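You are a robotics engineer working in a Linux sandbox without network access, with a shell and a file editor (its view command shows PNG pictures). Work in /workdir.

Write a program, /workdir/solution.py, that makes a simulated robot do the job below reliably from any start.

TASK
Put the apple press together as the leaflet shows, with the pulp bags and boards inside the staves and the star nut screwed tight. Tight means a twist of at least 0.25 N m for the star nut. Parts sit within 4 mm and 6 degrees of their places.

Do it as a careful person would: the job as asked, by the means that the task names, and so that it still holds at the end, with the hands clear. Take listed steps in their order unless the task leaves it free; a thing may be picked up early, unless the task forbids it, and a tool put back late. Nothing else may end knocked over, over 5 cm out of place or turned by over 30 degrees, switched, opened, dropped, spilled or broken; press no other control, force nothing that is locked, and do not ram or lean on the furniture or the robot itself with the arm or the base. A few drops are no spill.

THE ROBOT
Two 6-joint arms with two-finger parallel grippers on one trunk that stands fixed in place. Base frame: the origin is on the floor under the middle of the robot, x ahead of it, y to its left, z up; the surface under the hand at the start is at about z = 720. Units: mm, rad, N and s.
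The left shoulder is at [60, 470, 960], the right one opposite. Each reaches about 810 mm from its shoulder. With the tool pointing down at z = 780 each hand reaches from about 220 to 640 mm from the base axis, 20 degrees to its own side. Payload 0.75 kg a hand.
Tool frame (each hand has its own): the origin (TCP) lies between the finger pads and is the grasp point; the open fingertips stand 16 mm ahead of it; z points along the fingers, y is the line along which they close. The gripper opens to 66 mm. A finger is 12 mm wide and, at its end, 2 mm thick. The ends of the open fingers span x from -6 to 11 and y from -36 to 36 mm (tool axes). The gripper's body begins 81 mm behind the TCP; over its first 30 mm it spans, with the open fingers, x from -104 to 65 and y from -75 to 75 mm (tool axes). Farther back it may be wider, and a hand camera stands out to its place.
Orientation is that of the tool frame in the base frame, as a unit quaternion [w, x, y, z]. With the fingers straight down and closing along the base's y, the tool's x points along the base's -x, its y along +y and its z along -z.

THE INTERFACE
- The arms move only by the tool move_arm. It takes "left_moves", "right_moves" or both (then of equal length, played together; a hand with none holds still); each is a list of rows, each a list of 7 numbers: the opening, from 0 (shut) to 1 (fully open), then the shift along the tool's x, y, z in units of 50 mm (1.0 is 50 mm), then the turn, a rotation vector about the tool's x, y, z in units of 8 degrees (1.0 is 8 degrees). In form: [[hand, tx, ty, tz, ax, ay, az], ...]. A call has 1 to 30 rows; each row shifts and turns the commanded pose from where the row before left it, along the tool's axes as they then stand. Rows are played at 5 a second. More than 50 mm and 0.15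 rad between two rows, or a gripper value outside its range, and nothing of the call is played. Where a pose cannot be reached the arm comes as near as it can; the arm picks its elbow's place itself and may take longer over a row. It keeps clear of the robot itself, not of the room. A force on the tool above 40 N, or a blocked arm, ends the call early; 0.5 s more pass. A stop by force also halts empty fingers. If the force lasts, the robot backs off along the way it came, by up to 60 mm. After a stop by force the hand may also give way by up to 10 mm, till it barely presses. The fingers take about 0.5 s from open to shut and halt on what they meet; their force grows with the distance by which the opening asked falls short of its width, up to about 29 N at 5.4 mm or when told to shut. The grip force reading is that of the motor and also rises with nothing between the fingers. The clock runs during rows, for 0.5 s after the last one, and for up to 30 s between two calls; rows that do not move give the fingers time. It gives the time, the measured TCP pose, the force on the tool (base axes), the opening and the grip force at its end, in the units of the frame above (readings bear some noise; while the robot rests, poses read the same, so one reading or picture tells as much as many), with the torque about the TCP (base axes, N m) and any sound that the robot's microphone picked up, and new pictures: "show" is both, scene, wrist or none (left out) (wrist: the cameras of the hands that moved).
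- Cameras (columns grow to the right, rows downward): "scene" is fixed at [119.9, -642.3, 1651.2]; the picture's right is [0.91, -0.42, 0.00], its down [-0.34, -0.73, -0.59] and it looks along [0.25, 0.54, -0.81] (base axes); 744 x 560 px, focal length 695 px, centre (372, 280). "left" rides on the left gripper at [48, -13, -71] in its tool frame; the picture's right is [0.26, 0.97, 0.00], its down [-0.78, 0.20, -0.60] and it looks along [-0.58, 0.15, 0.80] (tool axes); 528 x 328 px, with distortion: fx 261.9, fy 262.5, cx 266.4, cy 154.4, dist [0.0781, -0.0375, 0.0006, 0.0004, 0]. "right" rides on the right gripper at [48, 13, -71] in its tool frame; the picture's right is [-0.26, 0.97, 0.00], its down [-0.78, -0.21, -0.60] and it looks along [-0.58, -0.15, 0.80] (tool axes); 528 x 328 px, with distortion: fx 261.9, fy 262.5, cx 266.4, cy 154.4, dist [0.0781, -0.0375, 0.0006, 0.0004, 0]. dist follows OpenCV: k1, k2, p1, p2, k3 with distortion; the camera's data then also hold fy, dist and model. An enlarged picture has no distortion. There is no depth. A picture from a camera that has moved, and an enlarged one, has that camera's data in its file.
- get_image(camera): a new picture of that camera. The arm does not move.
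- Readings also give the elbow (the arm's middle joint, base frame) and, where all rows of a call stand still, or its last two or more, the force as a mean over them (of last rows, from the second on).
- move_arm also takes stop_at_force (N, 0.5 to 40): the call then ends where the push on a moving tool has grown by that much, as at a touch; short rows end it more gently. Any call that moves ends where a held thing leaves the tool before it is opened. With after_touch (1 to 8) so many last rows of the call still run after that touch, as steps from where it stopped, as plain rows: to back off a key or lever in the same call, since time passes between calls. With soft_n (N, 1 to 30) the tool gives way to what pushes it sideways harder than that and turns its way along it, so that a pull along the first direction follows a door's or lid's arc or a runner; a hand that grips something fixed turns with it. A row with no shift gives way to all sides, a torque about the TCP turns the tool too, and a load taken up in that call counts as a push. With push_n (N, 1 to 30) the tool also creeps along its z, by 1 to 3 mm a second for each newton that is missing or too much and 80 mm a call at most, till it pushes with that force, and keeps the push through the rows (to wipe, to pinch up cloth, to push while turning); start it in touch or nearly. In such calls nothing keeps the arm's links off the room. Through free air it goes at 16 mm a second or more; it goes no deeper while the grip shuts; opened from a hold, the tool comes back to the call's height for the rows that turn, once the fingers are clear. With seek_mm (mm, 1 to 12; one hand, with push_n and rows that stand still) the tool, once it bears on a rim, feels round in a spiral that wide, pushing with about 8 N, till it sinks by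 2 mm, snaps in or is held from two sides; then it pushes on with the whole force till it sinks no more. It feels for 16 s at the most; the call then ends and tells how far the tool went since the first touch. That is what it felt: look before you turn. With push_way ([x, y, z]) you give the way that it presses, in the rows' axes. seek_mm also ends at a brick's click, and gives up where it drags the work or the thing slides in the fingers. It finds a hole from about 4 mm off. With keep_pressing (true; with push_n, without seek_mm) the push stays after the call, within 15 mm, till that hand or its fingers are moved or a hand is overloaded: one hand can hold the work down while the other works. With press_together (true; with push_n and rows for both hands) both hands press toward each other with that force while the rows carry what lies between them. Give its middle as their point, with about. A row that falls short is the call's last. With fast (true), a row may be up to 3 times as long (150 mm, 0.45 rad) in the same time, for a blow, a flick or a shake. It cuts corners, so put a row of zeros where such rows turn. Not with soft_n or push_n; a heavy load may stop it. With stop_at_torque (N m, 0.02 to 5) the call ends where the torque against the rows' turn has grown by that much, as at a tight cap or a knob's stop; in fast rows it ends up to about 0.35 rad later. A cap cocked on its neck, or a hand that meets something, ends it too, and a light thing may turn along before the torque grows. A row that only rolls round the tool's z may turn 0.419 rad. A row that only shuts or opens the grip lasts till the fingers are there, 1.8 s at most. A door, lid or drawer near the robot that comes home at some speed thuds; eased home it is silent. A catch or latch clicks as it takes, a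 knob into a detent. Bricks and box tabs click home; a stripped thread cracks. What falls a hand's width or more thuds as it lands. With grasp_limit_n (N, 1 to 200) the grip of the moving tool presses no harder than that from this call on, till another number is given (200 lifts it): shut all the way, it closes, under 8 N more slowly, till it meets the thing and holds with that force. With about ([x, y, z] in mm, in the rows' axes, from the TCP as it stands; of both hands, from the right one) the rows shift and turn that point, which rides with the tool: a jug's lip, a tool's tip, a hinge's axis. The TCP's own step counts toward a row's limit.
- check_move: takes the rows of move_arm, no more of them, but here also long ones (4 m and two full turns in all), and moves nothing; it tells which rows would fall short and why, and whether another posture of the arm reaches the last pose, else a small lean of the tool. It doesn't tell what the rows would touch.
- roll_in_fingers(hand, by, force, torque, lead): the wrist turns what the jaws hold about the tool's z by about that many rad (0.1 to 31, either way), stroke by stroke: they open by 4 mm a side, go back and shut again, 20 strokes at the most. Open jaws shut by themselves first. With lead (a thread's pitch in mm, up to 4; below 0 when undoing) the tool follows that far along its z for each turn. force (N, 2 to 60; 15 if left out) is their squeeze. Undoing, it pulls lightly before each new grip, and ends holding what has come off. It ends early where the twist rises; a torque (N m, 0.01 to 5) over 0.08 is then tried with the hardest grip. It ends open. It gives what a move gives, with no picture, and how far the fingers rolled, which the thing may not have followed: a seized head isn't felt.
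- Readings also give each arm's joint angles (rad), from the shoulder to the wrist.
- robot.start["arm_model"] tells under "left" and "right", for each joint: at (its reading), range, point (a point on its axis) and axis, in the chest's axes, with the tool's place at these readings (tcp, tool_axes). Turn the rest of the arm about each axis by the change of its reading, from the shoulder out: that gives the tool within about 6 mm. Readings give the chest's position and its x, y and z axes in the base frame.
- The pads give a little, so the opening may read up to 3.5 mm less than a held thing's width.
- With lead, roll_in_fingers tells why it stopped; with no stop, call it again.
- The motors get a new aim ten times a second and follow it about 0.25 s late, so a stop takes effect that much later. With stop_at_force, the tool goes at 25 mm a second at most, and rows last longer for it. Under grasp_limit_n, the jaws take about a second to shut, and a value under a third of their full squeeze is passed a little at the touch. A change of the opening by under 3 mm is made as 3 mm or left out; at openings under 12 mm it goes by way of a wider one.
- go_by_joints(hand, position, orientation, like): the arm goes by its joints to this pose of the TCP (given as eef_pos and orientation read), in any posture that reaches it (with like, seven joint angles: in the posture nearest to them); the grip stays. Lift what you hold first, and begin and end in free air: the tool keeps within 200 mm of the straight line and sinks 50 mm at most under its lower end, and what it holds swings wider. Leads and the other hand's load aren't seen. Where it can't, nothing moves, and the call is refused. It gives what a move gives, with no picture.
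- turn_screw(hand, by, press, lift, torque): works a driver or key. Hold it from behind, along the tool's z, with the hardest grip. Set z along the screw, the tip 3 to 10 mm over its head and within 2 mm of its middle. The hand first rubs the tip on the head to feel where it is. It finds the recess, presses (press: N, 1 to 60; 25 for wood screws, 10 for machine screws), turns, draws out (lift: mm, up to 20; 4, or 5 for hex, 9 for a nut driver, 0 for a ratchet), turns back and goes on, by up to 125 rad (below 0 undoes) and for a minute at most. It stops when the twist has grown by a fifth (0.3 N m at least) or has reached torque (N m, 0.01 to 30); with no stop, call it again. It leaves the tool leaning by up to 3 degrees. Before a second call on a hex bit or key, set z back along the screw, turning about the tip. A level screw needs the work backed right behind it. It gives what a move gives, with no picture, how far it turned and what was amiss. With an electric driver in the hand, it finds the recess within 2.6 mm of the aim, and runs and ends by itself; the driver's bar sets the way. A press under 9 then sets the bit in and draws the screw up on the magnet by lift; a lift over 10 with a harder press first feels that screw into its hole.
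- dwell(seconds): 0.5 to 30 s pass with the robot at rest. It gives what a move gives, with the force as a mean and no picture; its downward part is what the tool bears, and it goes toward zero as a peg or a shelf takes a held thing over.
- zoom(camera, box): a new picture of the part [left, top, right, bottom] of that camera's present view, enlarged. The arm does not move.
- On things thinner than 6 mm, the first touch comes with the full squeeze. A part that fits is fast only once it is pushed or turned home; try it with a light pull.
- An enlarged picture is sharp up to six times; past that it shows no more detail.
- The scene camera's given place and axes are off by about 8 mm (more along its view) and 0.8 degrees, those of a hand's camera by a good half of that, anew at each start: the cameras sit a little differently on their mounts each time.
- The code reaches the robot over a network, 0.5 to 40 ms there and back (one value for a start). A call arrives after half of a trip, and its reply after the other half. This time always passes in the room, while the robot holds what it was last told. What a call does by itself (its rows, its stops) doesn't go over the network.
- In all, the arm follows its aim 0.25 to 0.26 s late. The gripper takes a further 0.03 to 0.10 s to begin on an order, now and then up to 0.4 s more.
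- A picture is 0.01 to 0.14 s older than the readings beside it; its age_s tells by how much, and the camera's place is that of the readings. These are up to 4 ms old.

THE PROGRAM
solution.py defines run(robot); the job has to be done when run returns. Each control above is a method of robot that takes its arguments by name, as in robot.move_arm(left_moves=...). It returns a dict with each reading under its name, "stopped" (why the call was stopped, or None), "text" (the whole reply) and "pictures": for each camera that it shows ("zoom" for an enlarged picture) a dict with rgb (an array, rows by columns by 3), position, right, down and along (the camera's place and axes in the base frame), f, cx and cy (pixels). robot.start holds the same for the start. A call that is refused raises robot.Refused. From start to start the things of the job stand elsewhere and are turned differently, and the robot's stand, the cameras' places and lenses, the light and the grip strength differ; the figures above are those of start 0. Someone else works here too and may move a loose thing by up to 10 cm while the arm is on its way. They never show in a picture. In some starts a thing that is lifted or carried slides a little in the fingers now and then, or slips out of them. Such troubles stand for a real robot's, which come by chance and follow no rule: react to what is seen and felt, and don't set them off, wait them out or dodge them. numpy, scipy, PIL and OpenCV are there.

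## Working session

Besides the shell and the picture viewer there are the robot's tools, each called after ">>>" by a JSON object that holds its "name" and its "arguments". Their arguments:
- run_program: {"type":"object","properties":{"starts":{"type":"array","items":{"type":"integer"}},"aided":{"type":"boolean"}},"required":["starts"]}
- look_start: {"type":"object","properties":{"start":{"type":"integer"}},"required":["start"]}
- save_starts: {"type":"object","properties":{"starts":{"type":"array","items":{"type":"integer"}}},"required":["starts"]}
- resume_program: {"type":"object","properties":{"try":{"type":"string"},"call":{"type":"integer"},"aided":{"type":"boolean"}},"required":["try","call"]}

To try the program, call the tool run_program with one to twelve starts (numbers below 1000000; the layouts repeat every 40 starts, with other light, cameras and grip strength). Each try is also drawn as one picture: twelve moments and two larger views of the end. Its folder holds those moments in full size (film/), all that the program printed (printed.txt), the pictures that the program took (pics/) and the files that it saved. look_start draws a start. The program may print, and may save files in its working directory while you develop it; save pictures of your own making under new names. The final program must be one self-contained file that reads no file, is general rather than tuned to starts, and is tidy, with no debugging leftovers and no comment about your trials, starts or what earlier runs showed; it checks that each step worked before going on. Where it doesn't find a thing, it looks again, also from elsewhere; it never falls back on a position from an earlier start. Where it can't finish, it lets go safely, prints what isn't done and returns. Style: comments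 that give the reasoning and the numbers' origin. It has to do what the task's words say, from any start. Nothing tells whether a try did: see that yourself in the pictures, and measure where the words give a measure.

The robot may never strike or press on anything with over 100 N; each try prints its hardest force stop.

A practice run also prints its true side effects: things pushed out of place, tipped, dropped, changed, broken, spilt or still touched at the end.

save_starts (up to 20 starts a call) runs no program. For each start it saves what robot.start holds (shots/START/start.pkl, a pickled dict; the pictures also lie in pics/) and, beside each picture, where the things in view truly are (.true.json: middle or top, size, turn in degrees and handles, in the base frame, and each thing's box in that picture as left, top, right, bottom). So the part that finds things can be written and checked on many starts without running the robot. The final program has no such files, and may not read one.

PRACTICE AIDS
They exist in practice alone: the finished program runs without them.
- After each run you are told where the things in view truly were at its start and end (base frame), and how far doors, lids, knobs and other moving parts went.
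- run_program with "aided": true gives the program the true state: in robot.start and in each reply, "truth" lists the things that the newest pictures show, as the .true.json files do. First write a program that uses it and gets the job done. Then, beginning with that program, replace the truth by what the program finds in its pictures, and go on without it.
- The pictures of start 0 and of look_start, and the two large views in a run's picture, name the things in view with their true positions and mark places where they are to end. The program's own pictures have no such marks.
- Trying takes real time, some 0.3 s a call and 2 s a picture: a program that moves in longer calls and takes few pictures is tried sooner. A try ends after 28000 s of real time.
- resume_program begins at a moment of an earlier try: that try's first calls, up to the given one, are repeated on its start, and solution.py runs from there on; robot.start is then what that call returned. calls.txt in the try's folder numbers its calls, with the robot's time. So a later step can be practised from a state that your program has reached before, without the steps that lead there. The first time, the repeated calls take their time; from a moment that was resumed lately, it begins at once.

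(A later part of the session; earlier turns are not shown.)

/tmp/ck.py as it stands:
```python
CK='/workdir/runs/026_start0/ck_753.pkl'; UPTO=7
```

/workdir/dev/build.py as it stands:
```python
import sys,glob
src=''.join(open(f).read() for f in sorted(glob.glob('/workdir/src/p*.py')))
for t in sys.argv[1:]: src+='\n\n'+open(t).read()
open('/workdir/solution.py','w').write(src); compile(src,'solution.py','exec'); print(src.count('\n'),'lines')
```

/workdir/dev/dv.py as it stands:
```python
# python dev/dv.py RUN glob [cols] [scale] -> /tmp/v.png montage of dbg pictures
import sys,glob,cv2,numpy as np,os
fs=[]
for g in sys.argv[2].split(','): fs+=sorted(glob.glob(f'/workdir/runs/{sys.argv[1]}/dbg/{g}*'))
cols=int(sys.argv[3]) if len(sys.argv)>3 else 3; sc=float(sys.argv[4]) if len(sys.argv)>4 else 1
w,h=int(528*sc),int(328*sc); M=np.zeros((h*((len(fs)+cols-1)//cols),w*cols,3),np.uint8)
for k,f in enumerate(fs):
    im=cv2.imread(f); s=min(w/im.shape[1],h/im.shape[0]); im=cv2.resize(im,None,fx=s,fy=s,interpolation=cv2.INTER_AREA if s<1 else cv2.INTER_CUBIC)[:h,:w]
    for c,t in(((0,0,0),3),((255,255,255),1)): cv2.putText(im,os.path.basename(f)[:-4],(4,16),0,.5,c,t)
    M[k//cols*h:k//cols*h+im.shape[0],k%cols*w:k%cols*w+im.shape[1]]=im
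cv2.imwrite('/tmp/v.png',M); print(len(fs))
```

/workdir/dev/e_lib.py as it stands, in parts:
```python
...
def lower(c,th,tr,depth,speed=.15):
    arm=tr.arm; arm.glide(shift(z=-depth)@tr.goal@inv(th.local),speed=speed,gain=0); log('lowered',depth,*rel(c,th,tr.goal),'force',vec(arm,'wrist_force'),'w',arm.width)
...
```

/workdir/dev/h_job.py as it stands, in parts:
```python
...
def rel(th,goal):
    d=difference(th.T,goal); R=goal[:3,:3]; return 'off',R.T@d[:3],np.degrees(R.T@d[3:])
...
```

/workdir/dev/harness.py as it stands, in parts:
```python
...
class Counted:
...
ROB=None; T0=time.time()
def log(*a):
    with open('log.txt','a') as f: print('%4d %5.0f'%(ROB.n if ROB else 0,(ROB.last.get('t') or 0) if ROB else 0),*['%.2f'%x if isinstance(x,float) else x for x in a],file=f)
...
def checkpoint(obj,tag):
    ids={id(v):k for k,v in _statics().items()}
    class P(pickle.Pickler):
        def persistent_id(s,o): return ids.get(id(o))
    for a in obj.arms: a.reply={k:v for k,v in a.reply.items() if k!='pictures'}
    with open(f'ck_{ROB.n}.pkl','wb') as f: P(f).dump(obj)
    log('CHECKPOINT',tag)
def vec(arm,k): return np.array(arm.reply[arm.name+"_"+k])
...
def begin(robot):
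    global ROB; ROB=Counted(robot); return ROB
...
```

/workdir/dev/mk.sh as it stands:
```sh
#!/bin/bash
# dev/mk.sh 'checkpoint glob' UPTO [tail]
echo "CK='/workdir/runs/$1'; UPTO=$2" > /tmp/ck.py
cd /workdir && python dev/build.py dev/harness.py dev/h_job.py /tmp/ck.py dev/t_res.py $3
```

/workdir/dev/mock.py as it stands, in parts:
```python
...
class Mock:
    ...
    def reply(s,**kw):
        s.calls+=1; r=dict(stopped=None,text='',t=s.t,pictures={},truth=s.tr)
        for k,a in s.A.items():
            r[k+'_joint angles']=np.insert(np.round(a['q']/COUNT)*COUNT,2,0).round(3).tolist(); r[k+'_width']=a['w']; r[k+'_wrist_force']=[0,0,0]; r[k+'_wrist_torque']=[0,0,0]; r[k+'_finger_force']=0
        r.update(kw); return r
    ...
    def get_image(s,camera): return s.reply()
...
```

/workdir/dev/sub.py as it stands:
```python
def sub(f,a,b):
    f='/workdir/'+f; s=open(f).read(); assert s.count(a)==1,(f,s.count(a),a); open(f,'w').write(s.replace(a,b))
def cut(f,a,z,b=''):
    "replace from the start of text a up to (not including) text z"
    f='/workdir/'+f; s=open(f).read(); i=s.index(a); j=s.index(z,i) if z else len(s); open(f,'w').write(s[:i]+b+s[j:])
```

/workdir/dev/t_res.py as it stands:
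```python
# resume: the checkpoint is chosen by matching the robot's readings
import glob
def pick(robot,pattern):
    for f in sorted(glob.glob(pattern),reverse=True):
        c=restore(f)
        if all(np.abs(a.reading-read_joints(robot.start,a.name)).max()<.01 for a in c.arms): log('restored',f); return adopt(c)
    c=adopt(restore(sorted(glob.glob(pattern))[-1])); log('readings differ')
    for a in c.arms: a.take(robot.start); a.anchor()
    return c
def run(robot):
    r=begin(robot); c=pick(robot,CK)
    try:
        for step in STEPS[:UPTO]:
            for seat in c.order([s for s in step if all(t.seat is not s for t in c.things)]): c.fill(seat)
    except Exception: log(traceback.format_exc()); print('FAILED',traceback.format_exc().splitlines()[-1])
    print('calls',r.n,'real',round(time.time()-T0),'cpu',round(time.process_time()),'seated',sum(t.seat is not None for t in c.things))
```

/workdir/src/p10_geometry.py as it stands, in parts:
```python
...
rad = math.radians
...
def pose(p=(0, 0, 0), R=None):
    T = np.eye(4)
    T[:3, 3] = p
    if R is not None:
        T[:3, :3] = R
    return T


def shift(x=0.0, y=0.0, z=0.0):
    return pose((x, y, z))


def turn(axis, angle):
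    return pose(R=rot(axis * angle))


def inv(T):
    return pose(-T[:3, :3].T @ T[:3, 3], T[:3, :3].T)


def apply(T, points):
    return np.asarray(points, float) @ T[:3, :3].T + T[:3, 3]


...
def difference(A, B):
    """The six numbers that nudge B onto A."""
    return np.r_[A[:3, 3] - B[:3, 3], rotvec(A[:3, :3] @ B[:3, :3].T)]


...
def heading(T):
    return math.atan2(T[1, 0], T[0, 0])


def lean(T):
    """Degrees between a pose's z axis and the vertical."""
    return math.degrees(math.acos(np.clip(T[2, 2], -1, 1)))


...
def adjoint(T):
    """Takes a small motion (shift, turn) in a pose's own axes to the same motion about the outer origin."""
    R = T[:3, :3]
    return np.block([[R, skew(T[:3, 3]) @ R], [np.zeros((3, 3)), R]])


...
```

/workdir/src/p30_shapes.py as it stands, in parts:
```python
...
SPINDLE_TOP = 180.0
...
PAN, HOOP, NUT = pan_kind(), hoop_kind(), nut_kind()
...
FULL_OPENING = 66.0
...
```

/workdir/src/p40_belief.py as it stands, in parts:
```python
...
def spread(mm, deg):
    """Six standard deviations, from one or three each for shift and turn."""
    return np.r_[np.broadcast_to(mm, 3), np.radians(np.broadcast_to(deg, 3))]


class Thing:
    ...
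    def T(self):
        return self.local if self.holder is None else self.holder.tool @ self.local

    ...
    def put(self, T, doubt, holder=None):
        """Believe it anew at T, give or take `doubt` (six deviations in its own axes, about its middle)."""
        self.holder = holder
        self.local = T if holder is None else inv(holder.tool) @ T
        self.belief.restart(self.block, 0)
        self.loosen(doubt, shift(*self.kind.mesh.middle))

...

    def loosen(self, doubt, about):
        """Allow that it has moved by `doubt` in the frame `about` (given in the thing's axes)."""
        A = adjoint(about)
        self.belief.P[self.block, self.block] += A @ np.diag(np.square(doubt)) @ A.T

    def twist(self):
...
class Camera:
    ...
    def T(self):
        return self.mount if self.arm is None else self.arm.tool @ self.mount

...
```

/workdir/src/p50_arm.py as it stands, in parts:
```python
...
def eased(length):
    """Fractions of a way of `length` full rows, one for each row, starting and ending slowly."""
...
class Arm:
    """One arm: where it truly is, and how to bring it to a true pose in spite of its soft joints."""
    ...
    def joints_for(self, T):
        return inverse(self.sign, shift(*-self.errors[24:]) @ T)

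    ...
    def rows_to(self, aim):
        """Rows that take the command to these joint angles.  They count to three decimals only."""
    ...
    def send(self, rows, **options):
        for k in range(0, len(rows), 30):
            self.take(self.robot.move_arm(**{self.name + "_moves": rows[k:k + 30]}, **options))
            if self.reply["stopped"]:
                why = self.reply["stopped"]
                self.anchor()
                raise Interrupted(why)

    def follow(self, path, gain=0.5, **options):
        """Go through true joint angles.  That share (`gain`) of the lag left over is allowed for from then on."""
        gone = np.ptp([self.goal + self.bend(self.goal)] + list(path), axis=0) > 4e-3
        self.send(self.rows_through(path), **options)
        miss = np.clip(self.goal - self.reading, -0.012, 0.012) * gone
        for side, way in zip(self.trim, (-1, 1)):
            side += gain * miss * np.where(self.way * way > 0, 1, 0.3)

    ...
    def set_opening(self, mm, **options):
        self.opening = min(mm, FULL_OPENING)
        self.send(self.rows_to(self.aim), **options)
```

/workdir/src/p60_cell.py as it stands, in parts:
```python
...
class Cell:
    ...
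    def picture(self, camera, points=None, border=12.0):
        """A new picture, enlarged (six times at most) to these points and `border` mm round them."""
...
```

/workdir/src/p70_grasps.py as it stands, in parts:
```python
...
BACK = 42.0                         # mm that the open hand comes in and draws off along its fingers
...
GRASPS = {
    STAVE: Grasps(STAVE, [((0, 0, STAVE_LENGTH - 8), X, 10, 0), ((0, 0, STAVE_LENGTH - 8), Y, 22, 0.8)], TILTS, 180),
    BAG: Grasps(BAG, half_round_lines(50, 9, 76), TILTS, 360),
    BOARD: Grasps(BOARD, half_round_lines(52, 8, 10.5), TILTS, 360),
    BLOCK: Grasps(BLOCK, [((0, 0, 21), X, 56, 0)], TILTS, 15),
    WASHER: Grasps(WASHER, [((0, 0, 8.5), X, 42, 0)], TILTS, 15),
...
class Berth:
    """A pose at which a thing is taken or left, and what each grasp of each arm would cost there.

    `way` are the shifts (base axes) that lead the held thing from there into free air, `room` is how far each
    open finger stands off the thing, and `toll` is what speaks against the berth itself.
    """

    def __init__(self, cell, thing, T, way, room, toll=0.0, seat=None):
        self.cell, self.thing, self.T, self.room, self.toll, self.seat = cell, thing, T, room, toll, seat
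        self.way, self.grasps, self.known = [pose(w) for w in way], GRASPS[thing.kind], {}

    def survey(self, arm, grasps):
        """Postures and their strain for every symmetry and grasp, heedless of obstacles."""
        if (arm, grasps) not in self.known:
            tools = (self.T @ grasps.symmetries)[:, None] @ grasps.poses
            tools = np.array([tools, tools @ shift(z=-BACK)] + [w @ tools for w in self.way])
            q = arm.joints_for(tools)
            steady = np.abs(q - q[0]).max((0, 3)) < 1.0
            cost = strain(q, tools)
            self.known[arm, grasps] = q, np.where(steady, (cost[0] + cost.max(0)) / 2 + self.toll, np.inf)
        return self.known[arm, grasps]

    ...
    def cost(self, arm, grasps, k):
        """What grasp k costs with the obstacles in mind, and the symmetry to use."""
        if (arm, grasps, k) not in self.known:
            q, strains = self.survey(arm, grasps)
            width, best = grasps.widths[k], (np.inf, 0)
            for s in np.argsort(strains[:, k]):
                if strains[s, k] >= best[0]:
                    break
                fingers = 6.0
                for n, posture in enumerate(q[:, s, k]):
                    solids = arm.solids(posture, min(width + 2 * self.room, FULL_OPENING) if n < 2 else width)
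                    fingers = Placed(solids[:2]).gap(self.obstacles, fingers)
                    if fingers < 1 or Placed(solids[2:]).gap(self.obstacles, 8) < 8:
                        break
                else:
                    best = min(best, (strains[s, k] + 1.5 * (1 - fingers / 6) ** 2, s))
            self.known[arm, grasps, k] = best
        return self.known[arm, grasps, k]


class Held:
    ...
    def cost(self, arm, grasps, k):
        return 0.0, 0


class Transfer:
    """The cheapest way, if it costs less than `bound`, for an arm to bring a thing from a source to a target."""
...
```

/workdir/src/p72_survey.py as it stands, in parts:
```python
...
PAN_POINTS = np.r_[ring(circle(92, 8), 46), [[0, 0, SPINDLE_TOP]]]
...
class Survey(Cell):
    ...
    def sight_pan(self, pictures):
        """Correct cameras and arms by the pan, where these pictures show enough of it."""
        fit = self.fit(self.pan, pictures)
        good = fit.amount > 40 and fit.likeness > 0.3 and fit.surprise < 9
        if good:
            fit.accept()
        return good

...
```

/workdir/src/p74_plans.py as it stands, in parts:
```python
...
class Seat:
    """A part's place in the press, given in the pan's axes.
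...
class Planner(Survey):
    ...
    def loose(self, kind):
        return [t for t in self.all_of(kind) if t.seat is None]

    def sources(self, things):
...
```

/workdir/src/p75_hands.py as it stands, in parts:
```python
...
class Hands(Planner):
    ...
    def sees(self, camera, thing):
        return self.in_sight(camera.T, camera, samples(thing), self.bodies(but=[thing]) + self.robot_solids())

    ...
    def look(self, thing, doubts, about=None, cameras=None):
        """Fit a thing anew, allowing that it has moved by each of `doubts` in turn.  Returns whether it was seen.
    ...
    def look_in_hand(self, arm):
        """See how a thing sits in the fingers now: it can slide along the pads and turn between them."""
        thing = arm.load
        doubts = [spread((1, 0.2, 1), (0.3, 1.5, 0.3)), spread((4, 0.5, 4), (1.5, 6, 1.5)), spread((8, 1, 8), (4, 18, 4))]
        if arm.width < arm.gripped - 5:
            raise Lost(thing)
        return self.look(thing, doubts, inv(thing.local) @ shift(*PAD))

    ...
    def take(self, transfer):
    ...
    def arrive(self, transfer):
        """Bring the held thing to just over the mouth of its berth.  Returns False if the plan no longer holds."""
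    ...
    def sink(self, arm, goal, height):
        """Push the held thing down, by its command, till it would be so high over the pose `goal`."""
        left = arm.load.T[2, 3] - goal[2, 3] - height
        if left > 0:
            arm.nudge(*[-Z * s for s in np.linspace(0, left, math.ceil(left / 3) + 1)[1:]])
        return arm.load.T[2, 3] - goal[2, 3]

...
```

```bash
cd /workdir && cat dev/d.py dev/mock.py; ls runs/029_start0 runs/029_start0/dbg; nproc
```

```text
import glob,pickle,time,sys
for f in sorted(glob.glob('/workdir/src/p*.py')): exec(compile(open(f).read(),f,'exec'))
from PIL import Image
np.set_printoptions(precision=2,suppress=True,linewidth=200)
def show(ims,cols=2,out='/tmp/v.png'):
    h=max(i.shape[0] for i in ims); w=max(i.shape[1] for i in ims); M=np.zeros((h*((len(ims)+cols-1)//cols),w*cols,3),np.uint8)
    for k,i in enumerate(ims): M[k//cols*h:k//cols*h+i.shape[0],k%cols*w:k%cols*w+i.shape[1]]=i
    Image.fromarray(M).save(out)
def draw(p,items,scale=1,col=(0,255,0),im=None,occl=True):
    if im is None: im=cv2.resize(p.rgb,None,fx=scale,fy=scale,interpolation=cv2.INTER_AREA if scale<1 else cv2.INTER_CUBIC)
    for k,(m,T) in enumerate(items):
        for u in Outline(p,m,T,(items[:k]+items[k+1:]+p.robot_solids) if occl else []).uv:
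            cv2.circle(im,tuple(int(round(x*16)) for x in (u+.5)*scale-.5),10,col,-1,cv2.LINE_AA,4)
    return im
def label(im,t): cv2.putText(im,str(t),(4,16),0,.5,(0,0,0),3); cv2.putText(im,str(t),(4,16),0,.5,(255,255,255),1); return im
class R0: pass
def load(n,run='013'):
    D=pickle.load(open(f'/workdir/runs/{run}_start{n}/rec.pkl','rb')); r=R0(); r.start=D['start']; return Cell(r),D
def goto(c,d):
    for a,q,w in zip(c.arms,d['q'],d['w']): a.arrive(q); a.width=w
    return Picture(dict(scene=c.scene,left=c.arms[0].camera,right=c.arms[1].camera)[d['cam']],d['data'],c.robot_solids())
def truepan(D): tp=[t for t in D['truth'] if 'pan' in t['name']][0]; return shift(*tp['centre'][:2],720)@turn(Z,rad(tp['yaw']))@shift(0,11)
STARTS=[0,1,2,4,6,7,13,15,17]
def truerack(D):
    S=[t for t in D['truth'] if 'stave' in t['name']]; c=np.array([t['centre'][:2] for t in S]); return shift(*(c.min(0)+c.max(0))/2,729)@turn(Z,rad(S[0]['yaw']+90))
def calibrated(n):
    c,D=load(n); P=truepan(D); K=truerack(D)
    pan=c.add(PAN,P,spread((.4,.4,.3),(.03,.03,.4))); rack=c.add(RACK,K,spread((1,1,.3),(.03,.03,.5)))
    for it in range(2):
        pics=[]
        for d in D['rec']:
            p=goto(c,d); p.tag=d['tag']
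            for th in (pan,rack)[:it+1]:
                f=c.fit(th,[p])
                if f.score>0.4 and f.amount>40: f.accept()
            pics.append(p.freeze())
        if it==0:
            for o in c.arms+[a.camera for a in c.arms]+[c.scene]: c.belief.restart(o.block,np.diag(o.doubt**2))
            pan.put(P,spread((.4,.4,.3),(.03,.03,.4)))
    for p in pics: p.maps={}
    return c,D,pics
import json
def shot_truth(n):
    allt={}
    for cam in('scene','left','right'):
        for t in json.load(open(f'/workdir/shots/{n}/pics/000_{cam}.true.json'))['things']: allt[(t['name'],tuple(t['centre']))]=t
    return dict(truth=list(allt.values()))
def blank(n):
    r=R0(); r.start=pickle.load(open(f'/workdir/shots/{n}/start.pkl','rb')); c=Cell(r); c.unexplored=[]; return c
def closeups():
    A=pickle.load(open('/workdir/runs/009_start0/cal.pkl','rb')); r=R0(); r.start=A['start']; c=Cell(r); P=shift(453,-40,720)@turn(Z,rad(-90)); out={}
    def go(d):
        for a in c.arms: a.arrive(read_joints(d['read'],a.name)); a.width=d['read'][a.name+'_width']
        return Picture(c.arms[d['side']=='right'].camera,d['pic'],c.robot_solids())
    pan=c.add(PAN,P,spread((.4,.4,.3),(.03,.03,.4)))
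    for it in range(2):
        for d in A['D']:
            if d['what']=='pan':
                f=c.fit(pan,[go(d)])
                if f.score>.4: f.accept()
        if it==0:
            for o in c.arms+[a.camera for a in c.arms]: c.belief.restart(o.block,np.diag(o.doubt**2))
    for d in A['D']: out.setdefault(d['what'],[]).append(go(d).freeze())
    return c,out
def loadck(path):
    exec(open('/workdir/dev/harness.py').read().split('def overlay')[0],globals())
    global ROB
    ROB=R0(); return restore(path)
# offline stand-in for the robot: kinematics with lag and offsets, flat-shaded pictures, things stick to shut fingers
import pickle,json,time
COL=dict(red=(165,25,35),oak=(175,120,55),cream=(215,205,160),walnut=(105,65,38),grey=(130,132,138),black=(42,42,48),white=(240,240,240),yellow=(170,160,40),wood=(195,150,95))
class Refused(Exception): pass
class Mock:
    Refused=Refused
    def __init__(s,n,layout=None,seed=0,err=1.0):
        s.start=pickle.load(open(f'/workdir/shots/{n}/start.pkl','rb')); s.rng=np.random.default_rng(seed); s.t=0; s.calls=0; s.A={}; s.hits=[]
        s.tr=json.load(open(f'/workdir/shots/{n}/pics/000_scene.true.json'))['things']; s.start['truth']=s.tr
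        for k in('left','right'):
            q=read_joints(s.start,k); sg=1 if k=='right' else -1
            s.A[k]=dict(sg=sg,q=q,cmd=forward(sg,q),w=66.,off=s.rng.normal(size=6)*OFFSET_DOUBT*.7*err,held=None,
                mount=moved(inv(forward(sg,q))@camera_pose(s.start['pictures'][k]),s.rng.normal(size=6)*spread(3,.4)*err))
        s.scene=moved(camera_pose(s.start['pictures']['scene']),s.rng.normal(size=6)*spread(6,.6)*err)
        s.things=[[k,T.copy()] for k,T in (layout or [])]
    def tool(s,k): a=s.A[k]; return forward(a['sg'],a['q']+a['off'])
    def reply(s,**kw):
        s.calls+=1; r=dict(stopped=None,text='',t=s.t,pictures={},truth=s.tr)
        for k,a in s.A.items():
            r[k+'_joint angles']=np.insert(np.round(a['q']/COUNT)*COUNT,2,0).round(3).tolist(); r[k+'_width']=a['w']; r[k+'_wrist_force']=[0,0,0]; r[k+'_wrist_torque']=[0,0,0]; r[k+'_finger_force']=0
        r.update(kw); return r
    def servo(s,k):
        a=s.A[k]; qc=inverse(a['sg'],a['cmd'])
        if apart(forward(a['sg'],qc),a['cmd'])[0]>1: print('MOCK unreachable',k)
        g=weight_torques(a['sg'],qc); f=(FRICTION+LOAD_FRICTION*abs(g))*1.1; mid=qc+DROOP*g*1.1; a['q']=np.clip(a['q'],mid-f,mid+f)
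        if a['held']: a['held'][0][1]=s.tool(k)@a['held'][1]
    def go_by_joints(s,hand,position,orientation,like=None):
        w,x,y,z=orientation; s.A[hand]['cmd']=pose(position,Rotation.from_quat([x,y,z,w]).as_matrix()); s.servo(hand); s.t+=1.5; return s.reply()
    def jaws(s,k,w):
        a=s.A[k]; T=s.tool(k)
        if a['held'] and w>a['w']+0.5: a['held']=None
        if w<a['w'] and not a['held']:
            for th in s.things:
                if th[0].name in('pan','rack','leaflet','mat','cloth'): continue
                ys=np.arange(-a['w']/2,a['w']/2,0.25); P=apply(inv(th[1])@T,np.c_[0*ys+3,ys,0*ys+11]); ins=np.zeros(len(ys),bool)
                for so in th[0].solids: ins|=((P@so.normals.T-(so.normals*so.quads[:,0]).sum(1))<0).all(1)
                if ins.any() and np.ptp(ys[ins])>w:
                    for b in s.A.values():
                        if b['held'] and b['held'][0] is th: b['held']=None
                    th[1]=T@shift(y=-(ys[ins].min()+ys[ins].max())/2)@inv(T)@th[1]; a['held']=(th,inv(T)@th[1]); a['w']=np.ptp(ys[ins])-1; break
        if not a['held']: a['w']=w
    def move_arm(s,left_moves=None,right_moves=None,**kw):
        for k,rows in(('left',left_moves),('right',right_moves)):
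            if rows is None: continue
            assert 1<=len(rows)<=30; json.dumps(rows); a=s.A[k]
            for r in rows:
                r=np.array(r); assert 0<=r[0]<=1 and np.linalg.norm(r[1:4])<=1.0001 and np.linalg.norm(r[4:])*rad(8)<=0.15,r
                a['cmd']=a['cmd']@pose(r[1:4]*50,rot(r[4:]*rad(8))); s.servo(k); s.jaws(k,r[0]*66); s.t+=.2
        s.t+=.5; return s.reply()
    def dwell(s,seconds): s.t+=seconds; return s.reply()
    def get_image(s,camera): return s.reply()
    def zoom(s,camera,box):
        json.dumps(box); p=s.start['pictures'][camera]; H,W=p['rgb'].shape[:2]; z=W/(box[2]-box[0]); f=p['f']*z; c=np.array([(p['cx']-box[0])*z,(p['cy']-box[1])*z])
        V=inv(s.scene if camera=='scene' else s.tool(camera)@s.A[camera]['mount']); S=2
        B=[(k.mesh,T,COL[k.colour]) for k,T in s.things]+[(so,T,(25,25,28)) for a in s.A.values() for so,T in arm_solids(link_frames(a['sg'],a['q']+a['off']),a['w']) if so is not CAMERA_HOUSING]
        zb=np.zeros((H*S,W*S),np.float32); im=np.zeros((H*S,W*S,3),np.uint8)+np.uint8([140,170,195]); L=unit([.3,.5,.8])
        for m,T,col in B:
            C=V@T; Q=apply(C,m.quads); N=m.normals@C[:3,:3].T; d=(N*Q[:,0]).sum(1); sh=.62+.38*(m.normals@T[:3,:3].T@L); U=(Q[...,:2]/np.maximum(Q[...,2:],1)*f+c)*S-.5
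            lo=np.maximum(U.min(1),0).astype(int); hi=np.minimum(U.max(1)+1,[W*S,H*S]).astype(int)
            for i in np.flatnonzero((d<0)&(Q[...,2].min(1)>3)&(hi>lo).all(1)):
                (x0,y0),(x1,y1)=lo[i],hi[i]; k=np.zeros((y1-y0,x1-x0),np.uint8); cv2.fillConvexPoly(k,np.round((U[i]-lo[i])*16).astype(np.int32),1,8,4)
                iz=(N[i,0]*(((np.arange(x0,x1)+.5)/S-c[0])/f)[None]+N[i,1]*(((np.arange(y0,y1)+.5)/S-c[1])/f)[:,None]+N[i,2])/d[i]
                k=(k>0)&(iz>zb[y0:y1,x0:x1]); zb[y0:y1,x0:x1][k]=iz[k]; im[y0:y1,x0:x1][k]=np.array(col)*sh[i]
        im=(cv2.resize(im,(W,H),interpolation=cv2.INTER_AREA)+s.rng.normal(size=(H,W,3))*1.5).clip(0,255).astype(np.uint8)
        return s.reply(pictures=dict(zoom=dict(rgb=im,f=f,cx=c[0],cy=c[1])))
runs/029_start0:
calls.txt
ck_781.pkl
ck_799.pkl
dbg
film
film.png
log.txt
pics
printed.txt
solution.py

runs/029_start0/dbg:
0760_001_nut_l.jpg
0760_001_nut_r.jpg
0760_001_nut_s.jpg
0772_002_nut_l.jpg
0772_002_nut_r.jpg
0772_002_nut_s.jpg
0772_003_nut_l.jpg
0772_003_nut_r.jpg
0772_003_nut_s.jpg
0772_004_nut_l.jpg
0772_004_nut_r.jpg
0772_004_nut_s.jpg
0776_005_nut_l.jpg
0776_005_nut_r.jpg
0776_005_nut_s.jpg
0776_006_nut_l.jpg
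0776_006_nut_r.jpg
0776_006_nut_s.jpg
0776_007_nut_l.jpg
0776_007_nut_r.jpg
0776_007_nut_s.jpg
0788_008_nut_l.jpg
0788_008_nut_r.jpg
0788_008_nut_s.jpg
0788_009_nut_l.jpg
0788_009_nut_r.jpg
0788_009_nut_s.jpg
0788_010_nut_l.jpg
0788_010_nut_r.jpg
0788_010_nut_s.jpg
0799_011_nut_l.jpg
0799_011_nut_r.jpg
0799_011_nut_s.jpg
0799_012_nut_l.jpg
0799_012_nut_r.jpg
0799_012_nut_s.jpg
0799_013_nut_l.jpg
0799_013_nut_r.jpg
0799_013_nut_s.jpg
0805_014_nut_l.jpg
0805_014_nut_r.jpg
0805_014_nut_s.jpg
0805_015_nut_l.jpg
0805_015_nut_r.jpg
0805_015_nut_s.jpg
0805_016_nut_l.jpg
0805_016_nut_r.jpg
0805_016_nut_s.jpg
2
```

View /workdir/runs/029_start0/film.png

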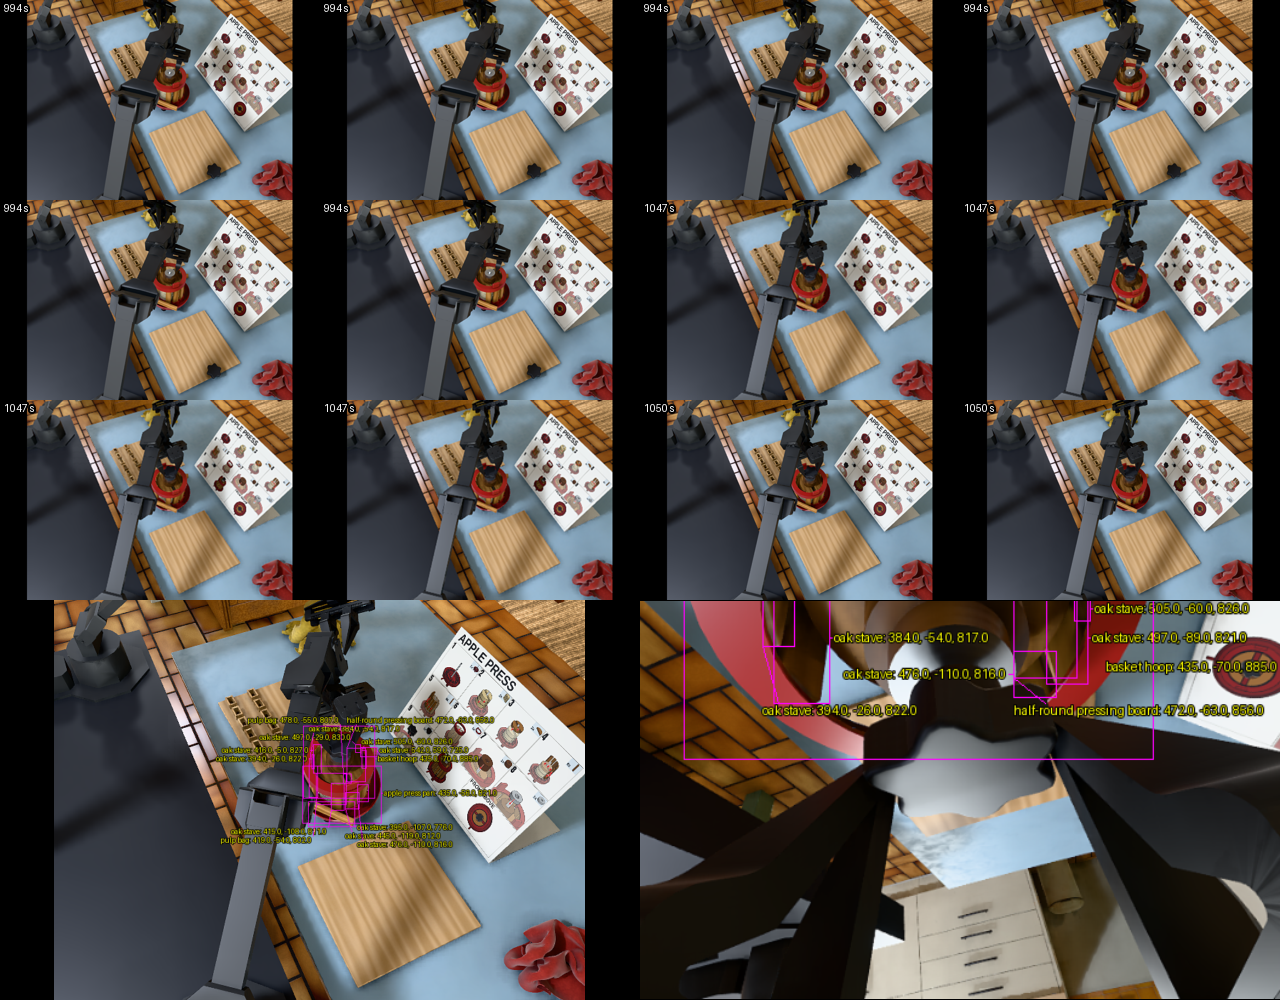

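```bash
cd /workdir && python dev/dv.py 029_start0 '0788_010,0799_013,0805_016' 3 1; tail -32 runs/029_start0/calls.txt | cut -c1-260
```

```text
9
774 1024.5 s zoom
775 1024.5 s zoom
776 1024.6 s zoom
777 1026.9 s move_arm
778 1028.6 s move_arm
779 1030.3 s move_arm
780 1032.1 s move_arm
781 1033.8 s move_arm
782 1034.7 s move_arm
783 1035.4 s move_arm
784 1036.4 s move_arm
785 1037.5 s move_arm
786 1037.5 s zoom
787 1037.5 s zoom
788 1037.6 s zoom
789 1039.3 s move_arm
790 1040.5 s move_arm
791 1041.6 s move_arm
792 1042.7 s move_arm
793 1043.8 s move_arm
794 1045.0 s move_arm
795 1046.3 s move_arm
796 1047.4 s move_arm
797 1047.4 s zoom
798 1047.5 s zoom
799 1047.5 s zoom
800 1049.0 s move_arm
801 1049.7 s move_arm
802 1050.4 s move_arm
803 1050.4 s zoom
804 1050.5 s zoom
805 1050.5 s zoom
```

View /tmp/v.png

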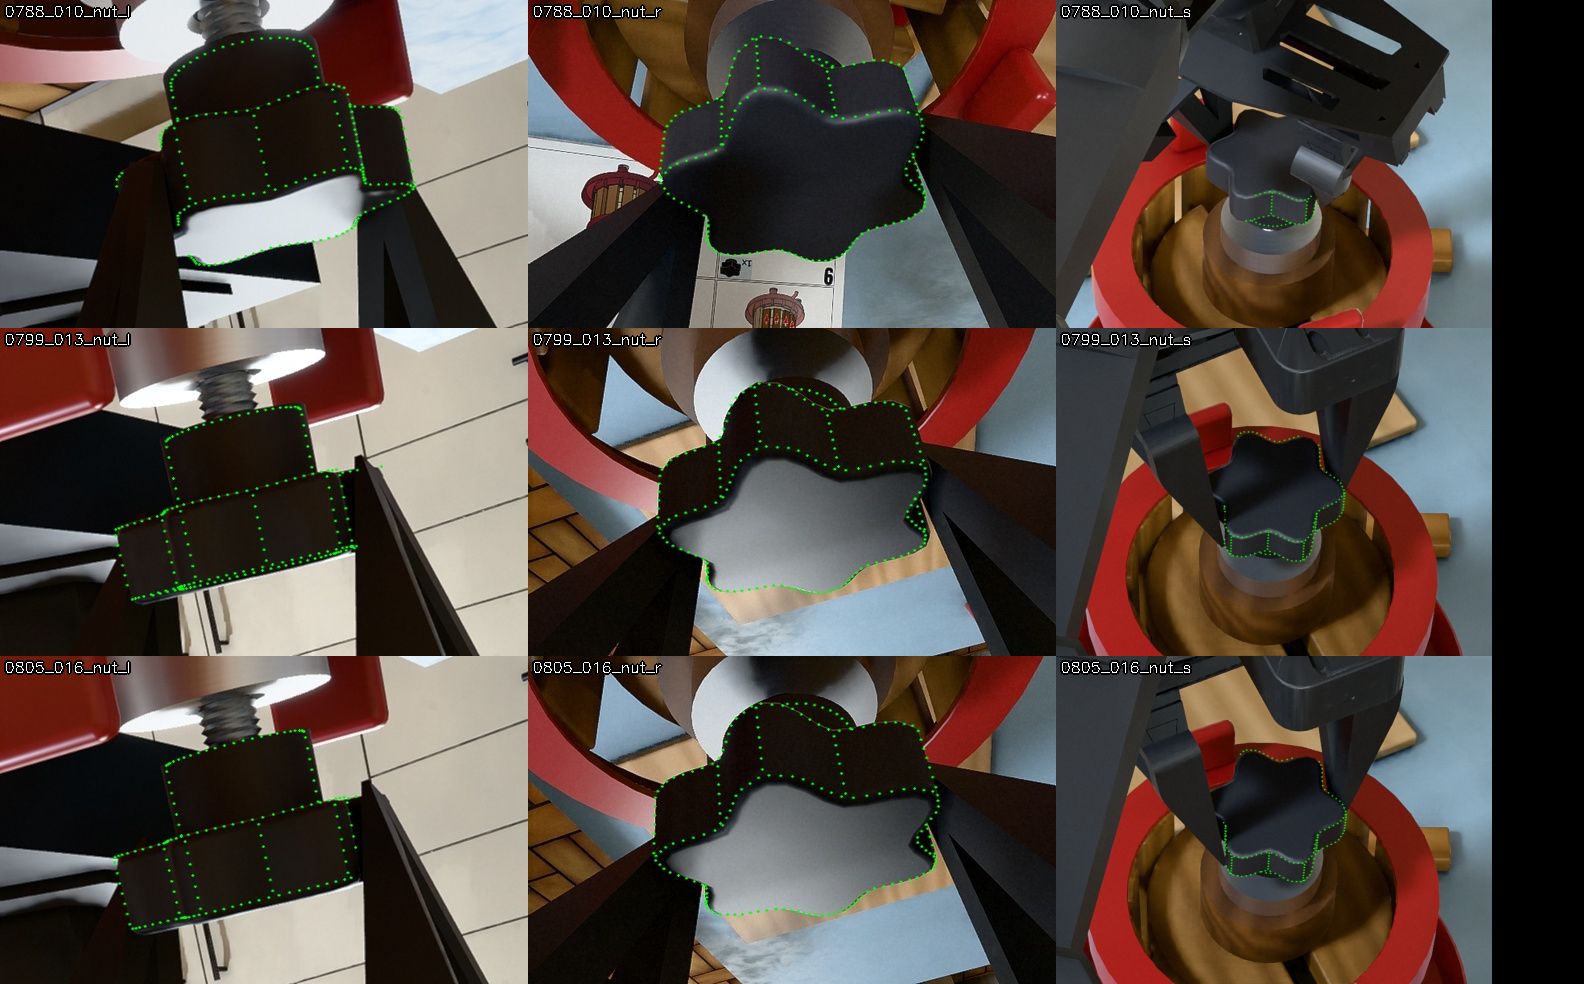

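```bash
cd /workdir && cat > /tmp/e.py <<'E'
exec(open('/workdir/dev/sub.py').read())
# a group of things can be loosened together
sub('src/p40_belief.py','''    def loosen(self, doubt, about):
        """Allow that it has moved by `doubt` in the frame `about` (given in the thing's axes)."""
        A = adjoint(about)
        self.belief.P[self.block, self.block] += A @ np.diag(np.square(doubt)) @ A.T
''','''    def loosen(self, doubt, about, along=()):
        """Allow that it has moved by `doubt` in the frame `about` (in its own axes), and those things with it."""
        A = np.zeros((len(self.belief.P), 6))
        for thing in (self, *along):
            A[thing.block] = adjoint(inv(thing.T) @ self.T @ about) * doubt
        self.belief.P += A @ A.T
''')
sub('src/p70_grasps.py','''    open finger stands off the thing, and `toll` is what speaks against the berth itself.
    """

    def __init__(self, cell, thing, T, way, room, toll=0.0, seat=None):
        self.cell, self.thing, self.T, self.room, self.toll, self.seat = cell, thing, T, room, toll, seat
        self.way, self.grasps, self.known = [pose(w) for w in way], GRASPS[thing.kind], {}
''','''    open finger stands off the thing, `toll` is what speaks against the berth itself, and the hand has to be able
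    to turn the thing there by the angle `stroke`, clockwise.
    """

    def __init__(self, cell, thing, T, way, room, toll=0.0, seat=None, stroke=0.0):
        self.cell, self.thing, self.T, self.room, self.toll, self.seat = cell, thing, T, room, toll, seat
        self.way, self.grasps, self.known, self.stroke = [pose(w) for w in way], GRASPS[thing.kind], {}, stroke
''')
sub('src/p70_grasps.py','''            tools = np.array([tools, tools @ shift(z=-BACK)] + [w @ tools for w in self.way])
            q = arm.joints_for(tools)
            steady = np.abs(q - q[0]).max((0, 3)) < 1.0
''','''            turned = [self.T @ turn(Z, -a) @ inv(self.T) @ tools for a in np.arange(self.stroke, 0.01, -rad(20))]
            tools = np.array([w @ tools for w in self.way[::-1]] + [tools @ shift(z=-BACK), tools] + turned[::-1]
                             + [t @ shift(z=-BACK) for t in turned[:1]])
            q = arm.joints_for(tools)
            steady = np.abs(np.diff(q, axis=0)).max((0, 3)) < 1.0
''')
sub('src/p70_grasps.py','''np.where(steady, (cost[0] + cost.max(0)) / 2 + self.toll, np.inf)''','''np.where(steady, (cost[len(self.way) + 1] + cost.max(0)) / 2 + self.toll, np.inf)''')
sub('src/p70_grasps.py','''                for n, posture in enumerate(q[:, s, k]):
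                    solids = arm.solids(posture, min(width + 2 * self.room, FULL_OPENING) if n < 2 else width)
''','''                for n, posture in list(enumerate(q[:, s, k]))[::-1]:
                    solids = arm.solids(posture, min(width + 2 * self.room * (n >= len(self.way)), FULL_OPENING))
''')
E
python /tmp/e.py
cat > dev/t_n2.py <<'E'
PITCH=2.0
def spun(c,T,angle,pitch=None): return c.pan.T@shift(z=-(PITCH if pitch is None else pitch)*angle/2/math.pi)@turn(Z,-angle)@inv(c.pan.T)@T
def arc(c,arm,tool,a0,a1,push=0,rate=7):
    return list(arm.joints_for(np.array([shift(z=-push)@spun(c,tool,a0+(a1-a0)*s) for s in eased(abs(a1-a0)/rad(rate))])))
def repan(c):
    c.pan.loosen(spread((2,2,.05),(.02,.02,2)),np.eye(4),[t for t in c.things if t.seat]); b=c.pan.T
    ok=c.sight_pan([c.picture(cam,apply(c.pan.T,PAN_POINTS)) for cam in [c.scene]+[a.camera for a in c.arms] if c.sees(cam,c.pan)>.15]); d=difference(c.pan.T,b); log('PAN',ok,d[:3],np.degrees(d[3:]),'at',c.pan.T[:2,3],math.degrees(heading(c.pan.T)))
def run(robot):
    r=begin(robot); c=pick(robot,CK)
    try:
        nut=c.loose(NUT)[0]; T=c.pan.T@shift(z=SPINDLE_TOP); S=Seat(NUT,shift(z=SPINDLE_TOP),0,.9,8.5,[])
        tr=Transfer(c.arms,[(c.sources([nut])[0],Berth(c,nut,T,[(0,0,4.5),(0,0,30)],8.5,0,S,rad(120)))]); arm=tr.arm; log('cost',tr.cost,'tilt',180-lean(tr.grasp),arm.name,tr.width); c.take(tr)
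        while not c.arrive(tr): log('again'); tr.grasp=inv(nut.local)
        checkpoint(c,'nut hover'); G=tr.goal
        def st(tag): log(tag,*rel(nut,G),'F',vec(arm,'wrist_force'),'T',vec(arm,'wrist_torque'),'w',arm.width,'q',arm.q[[2,5]],[l for l in arm.reply['text'].splitlines() if 'sound' in l.lower() or 'hear' in l.lower()])
        c.sink(arm,G,-2); st('sunk'); tool=G@inv(nut.local)
        for k in range(4): arm.follow(arc(c,arm,tool,rad(30*k),rad(30*k+30),2),gain=0); st('turn')
        c.look_in_hand(arm); st('look'); nut.put(nut.T,spread(1,1)); arm.load=None; nut.seat=S; grasp=inv(nut.T)@arm.tool
        for n in range(7):
            arm.set_opening(66); arm.send(arm.rows_to(arm.aim))
            log('open miss',*[x for x in (difference(arm.tool,nut.T@grasp)[:3],)])
            repan(c); c.look(nut,[spread(1,(1,1,4)),spread(3,(4,4,15))]); st('NUT')
            tool=nut.T@grasp
            arm.follow(arc(c,arm,tool,0,rad(-120)),gain=.3); tool=spun(c,tool,rad(-120),0)
            arm.follow([arm.joints_for(tool)]*2,gain=0); d=difference(arm.tool,tool); log('back miss',d[:3],np.degrees(d[3:]))
            c.look(nut,[spread(1,(1,1,4)),spread(3,(4,4,15))]); st('NUT back')
            arm.set_opening(0); arm.send(arm.rows_to(arm.aim)*2); st('shut')
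            for k in range(2): arm.follow(arc(c,arm,tool,rad(60*k),rad(60*k+60),1),gain=0); st('turn')
            nut.put(spun(c,nut.T,rad(120)),spread(1,(1,1,3)))
        checkpoint(c,'end')
    except Exception: log(traceback.format_exc()); print('FAILED',traceback.format_exc().splitlines()[-1])
E
dev/mk.sh '026_start0/ck_753.pkl' 7 dev/t_n2.py
```

```text
2381 lines
```

>>> {"name": "resume_program", "arguments": {"try": "026_start0", "call": 753}}

```text
start 0: the program ran to its end; ended at 1014 s after 15 calls; force stops 0; side effects: none; picture: runs/030_start0/film.png
truly, at the start (base frame, mm): apple press pan middle [442.0, -40.0, 810.0], turned -90.0 degrees; oak stave middle [329.0, 339.0, 789.0], turned -88.0 degrees; oak stave middle [330.0, 295.0, 789.0], turned -88.0 degrees; oak stave middle [332.0, 251.0, 789.0], turned -88.0 degrees; oak stave middle [334.0, 207.0, 789.0], turned -88.0 degrees; oak stave middle [335.0, 163.0, 789.0], turned -88.0 degrees; oak stave middle [337.0, 119.0, 789.0], turned -88.0 degrees; oak stave middle [391.0, 341.0, 789.0], turned -88.0 degrees; oak stave middle [392.0, 297.0, 789.0], turned -88.0 degrees; oak stave middle [394.0, 253.0, 789.0], turned -88.0 degrees; oak stave middle [396.0, 209.0, 789.0], turned -88.0 degrees; oak stave middle [397.0, 165.0, 789.0], turned -88.0 degrees; oak stave middle [399.0, 121.0, 789.0], turned -88.0 degrees; basket hoop middle [513.0, 311.0, 751.0], turned 115.0 degrees; pulp bag middle [328.0, -243.0, 771.0], turned -90.0 degrees; half-round pressing board middle [521.0, -243.0, 737.0], turned -90.0 degrees
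truly, at the end (base frame, mm): apple press pan middle [442.0, -40.0, 810.0], turned -90.0 degrees; oak stave middle [542.0, 59.0, 725.0], turned 64.0 degrees; oak stave middle [401.0, -10.0, 810.0], turned 60.0 degrees; oak stave middle [400.0, -99.0, 777.0], turned 59.0 degrees; oak stave middle [453.0, 21.0, 810.0], turned 180.0 degrees; oak stave middle [505.0, -70.0, 810.0], turned -120.0 degrees; oak stave middle [513.0, -40.0, 810.0], turned -90.0 degrees; oak stave middle [505.0, -10.0, 810.0], turned -61.0 degrees; oak stave middle [422.0, 13.0, 810.0], turned -150.0 degrees; oak stave middle [424.0, -90.0, 810.0], turned -30.0 degrees; oak stave middle [392.0, -40.0, 810.0], turned 90.0 degrees; oak stave middle [453.0, -101.0, 810.0], turned -179.0 degrees; oak stave middle [483.0, -93.0, 810.0], turned -150.0 degrees; basket hoop middle [450.0, -39.0, 875.0], turned 87.0 degrees; pulp bag middle [425.0, -42.0, 792.0], turned 90.0 degrees; half-round pressing board middle [481.0, -41.0, 843.0], turned -90.0 degrees
FAILED <run_path>.Lost: <<run_path>.Thing object at 0x7f0f749f3850>
```

```bash
cd /workdir && cat runs/030_start0/log.txt | cut -c1-200; python dev/dv.py 030_start0 '07' 3 0.7
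```

```text
 753   994 readings differ
 755   996 cost 0.47 tilt 32.00 right 49
 760     0   fit 1 nut slr like 0.58 score 0.75 col 0.60 n 345 surp 2.9 moved [0.19 0.26 0.1 ] [-0.26  0.19  0.41]
 764  1010 bring miss [1.71 0.7  0.66]
 766  1012 let go of nothing, width 0.00
 768  1014 Traceback (most recent call last):
  File "solution.py", line 2362, in run
    tr=Transfer(c.arms,[(c.sources([nut])[0],Berth(c,nut,T,[(0,0,4.5),(0,0,30)],8.5,0,S,rad(120)))]); arm=tr.arm; log('cost',tr.cost,'tilt',180-lean(tr.grasp),arm.name,tr.width); c.take(tr)
                                                                                                                                                                                   ~~~~~~^^^^
  File "solution.py", line 2277, in g
    r=f(self,*a,**k); log(name,*fmt(self,r,*a,**k)); return r
  File "solution.py", line 2074, in take
    raise Lost(thing)
<run_path>.Lost: <<run_path>.Thing object at 0x7f0f749f3850>

3
```

View /tmp/v.png

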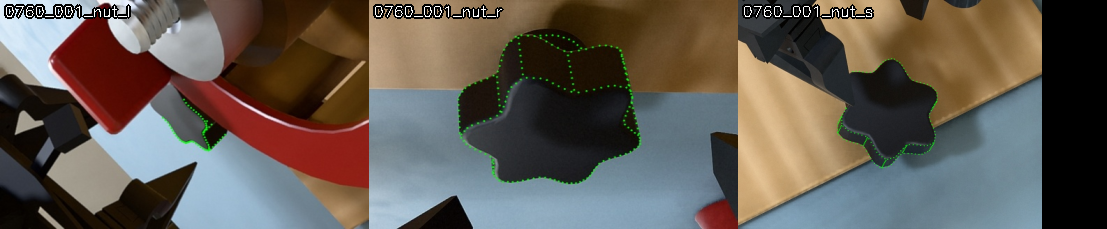

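View /workdir/runs/030_start0/film.png

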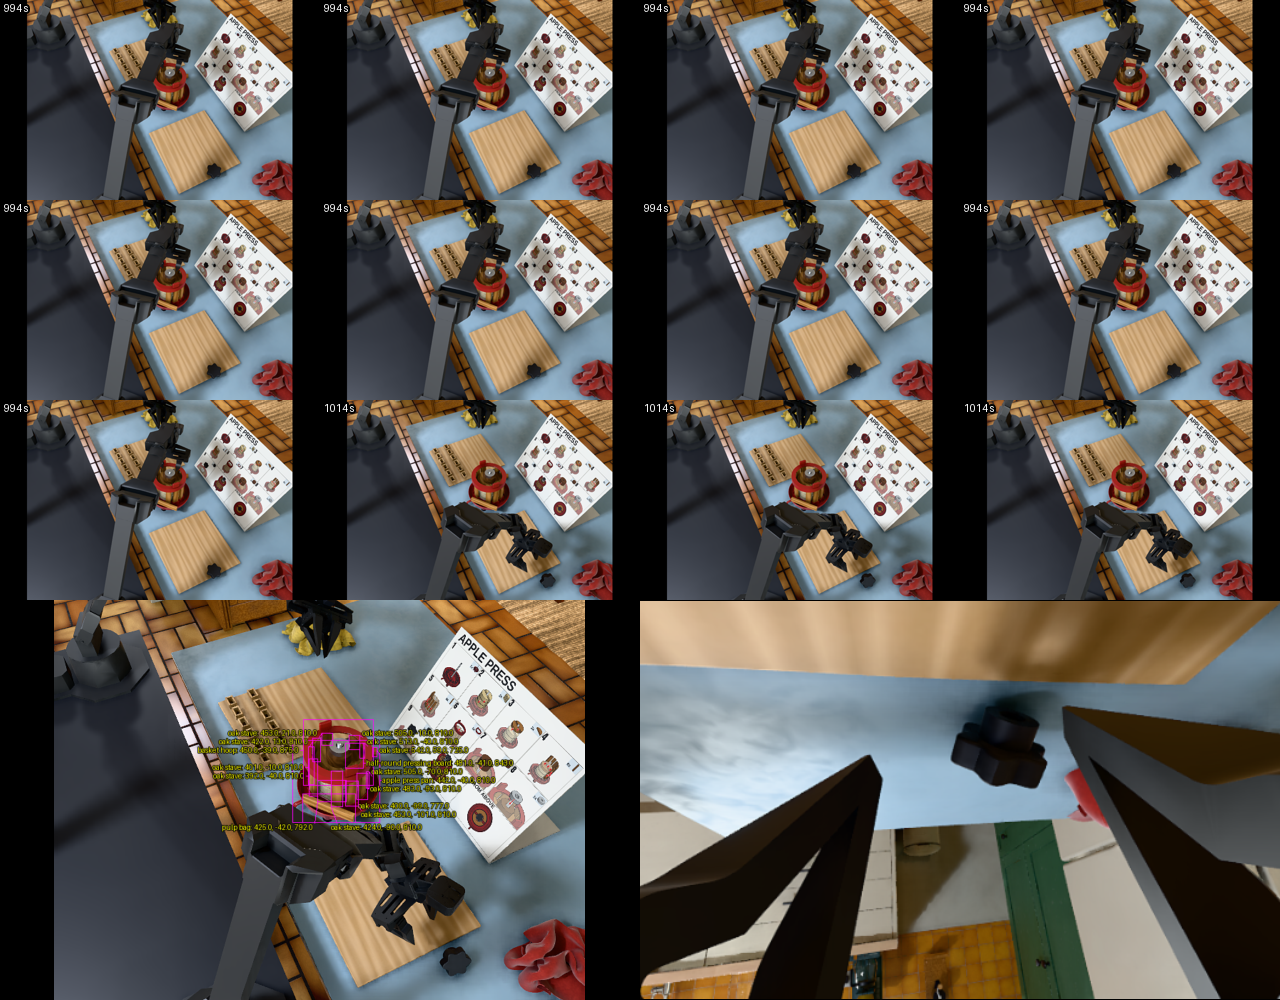

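```bash
cd /workdir && tail -16 runs/030_start0/calls.txt | cut -c1-200; ls runs/030_start0/film
```

```text
753 994.5 s get_image
754 995.2 s go_by_joints
755 996.0 s go_by_joints
756 997.8 s move_arm
757 1002.7 s move_arm
758 1002.8 s zoom
759 1002.8 s zoom
760 1002.8 s zoom
761 1004.7 s move_arm
762 1006.4 s move_arm
763 1008.2 s move_arm
764 1009.9 s move_arm
765 1011.0 s move_arm
766 1011.9 s move_arm
767 1013.1 s move_arm
768 1014.4 s move_arm
00_994s.png
01_994s.png
02_994s.png
03_994s.png
04_994s.png
05_994s.png
06_994s.png
07_994s.png
08_994s.png
09_1014s.png
10_1014s.png
11_1014s.png
```

```bash
cd /workdir && cat > dev/t_snap.py <<'E'
# dev: a picture after every move
_send=Arm.send
def _snap(s,rows,**o):
    try: _send(s,rows,**o)
    finally:
        if SNAP: os.makedirs('dbg',exist_ok=True); cv2.imwrite('dbg/%04d_snap.jpg'%ROB.n,ROB.r.get_image(camera=s.name)['pictures'][s.name]['rgb'][...,::-1]); log('snap w',float(s.width),'F',vec(s,'wrist_force'),s.reply['text'][-150:].replace('\n',' '))
Arm.send=_snap; SNAP=True
E
dev/mk.sh '026_start0/ck_753.pkl' 7 "dev/t_n2.py dev/t_snap.py"
```

```text
2390 lines
```

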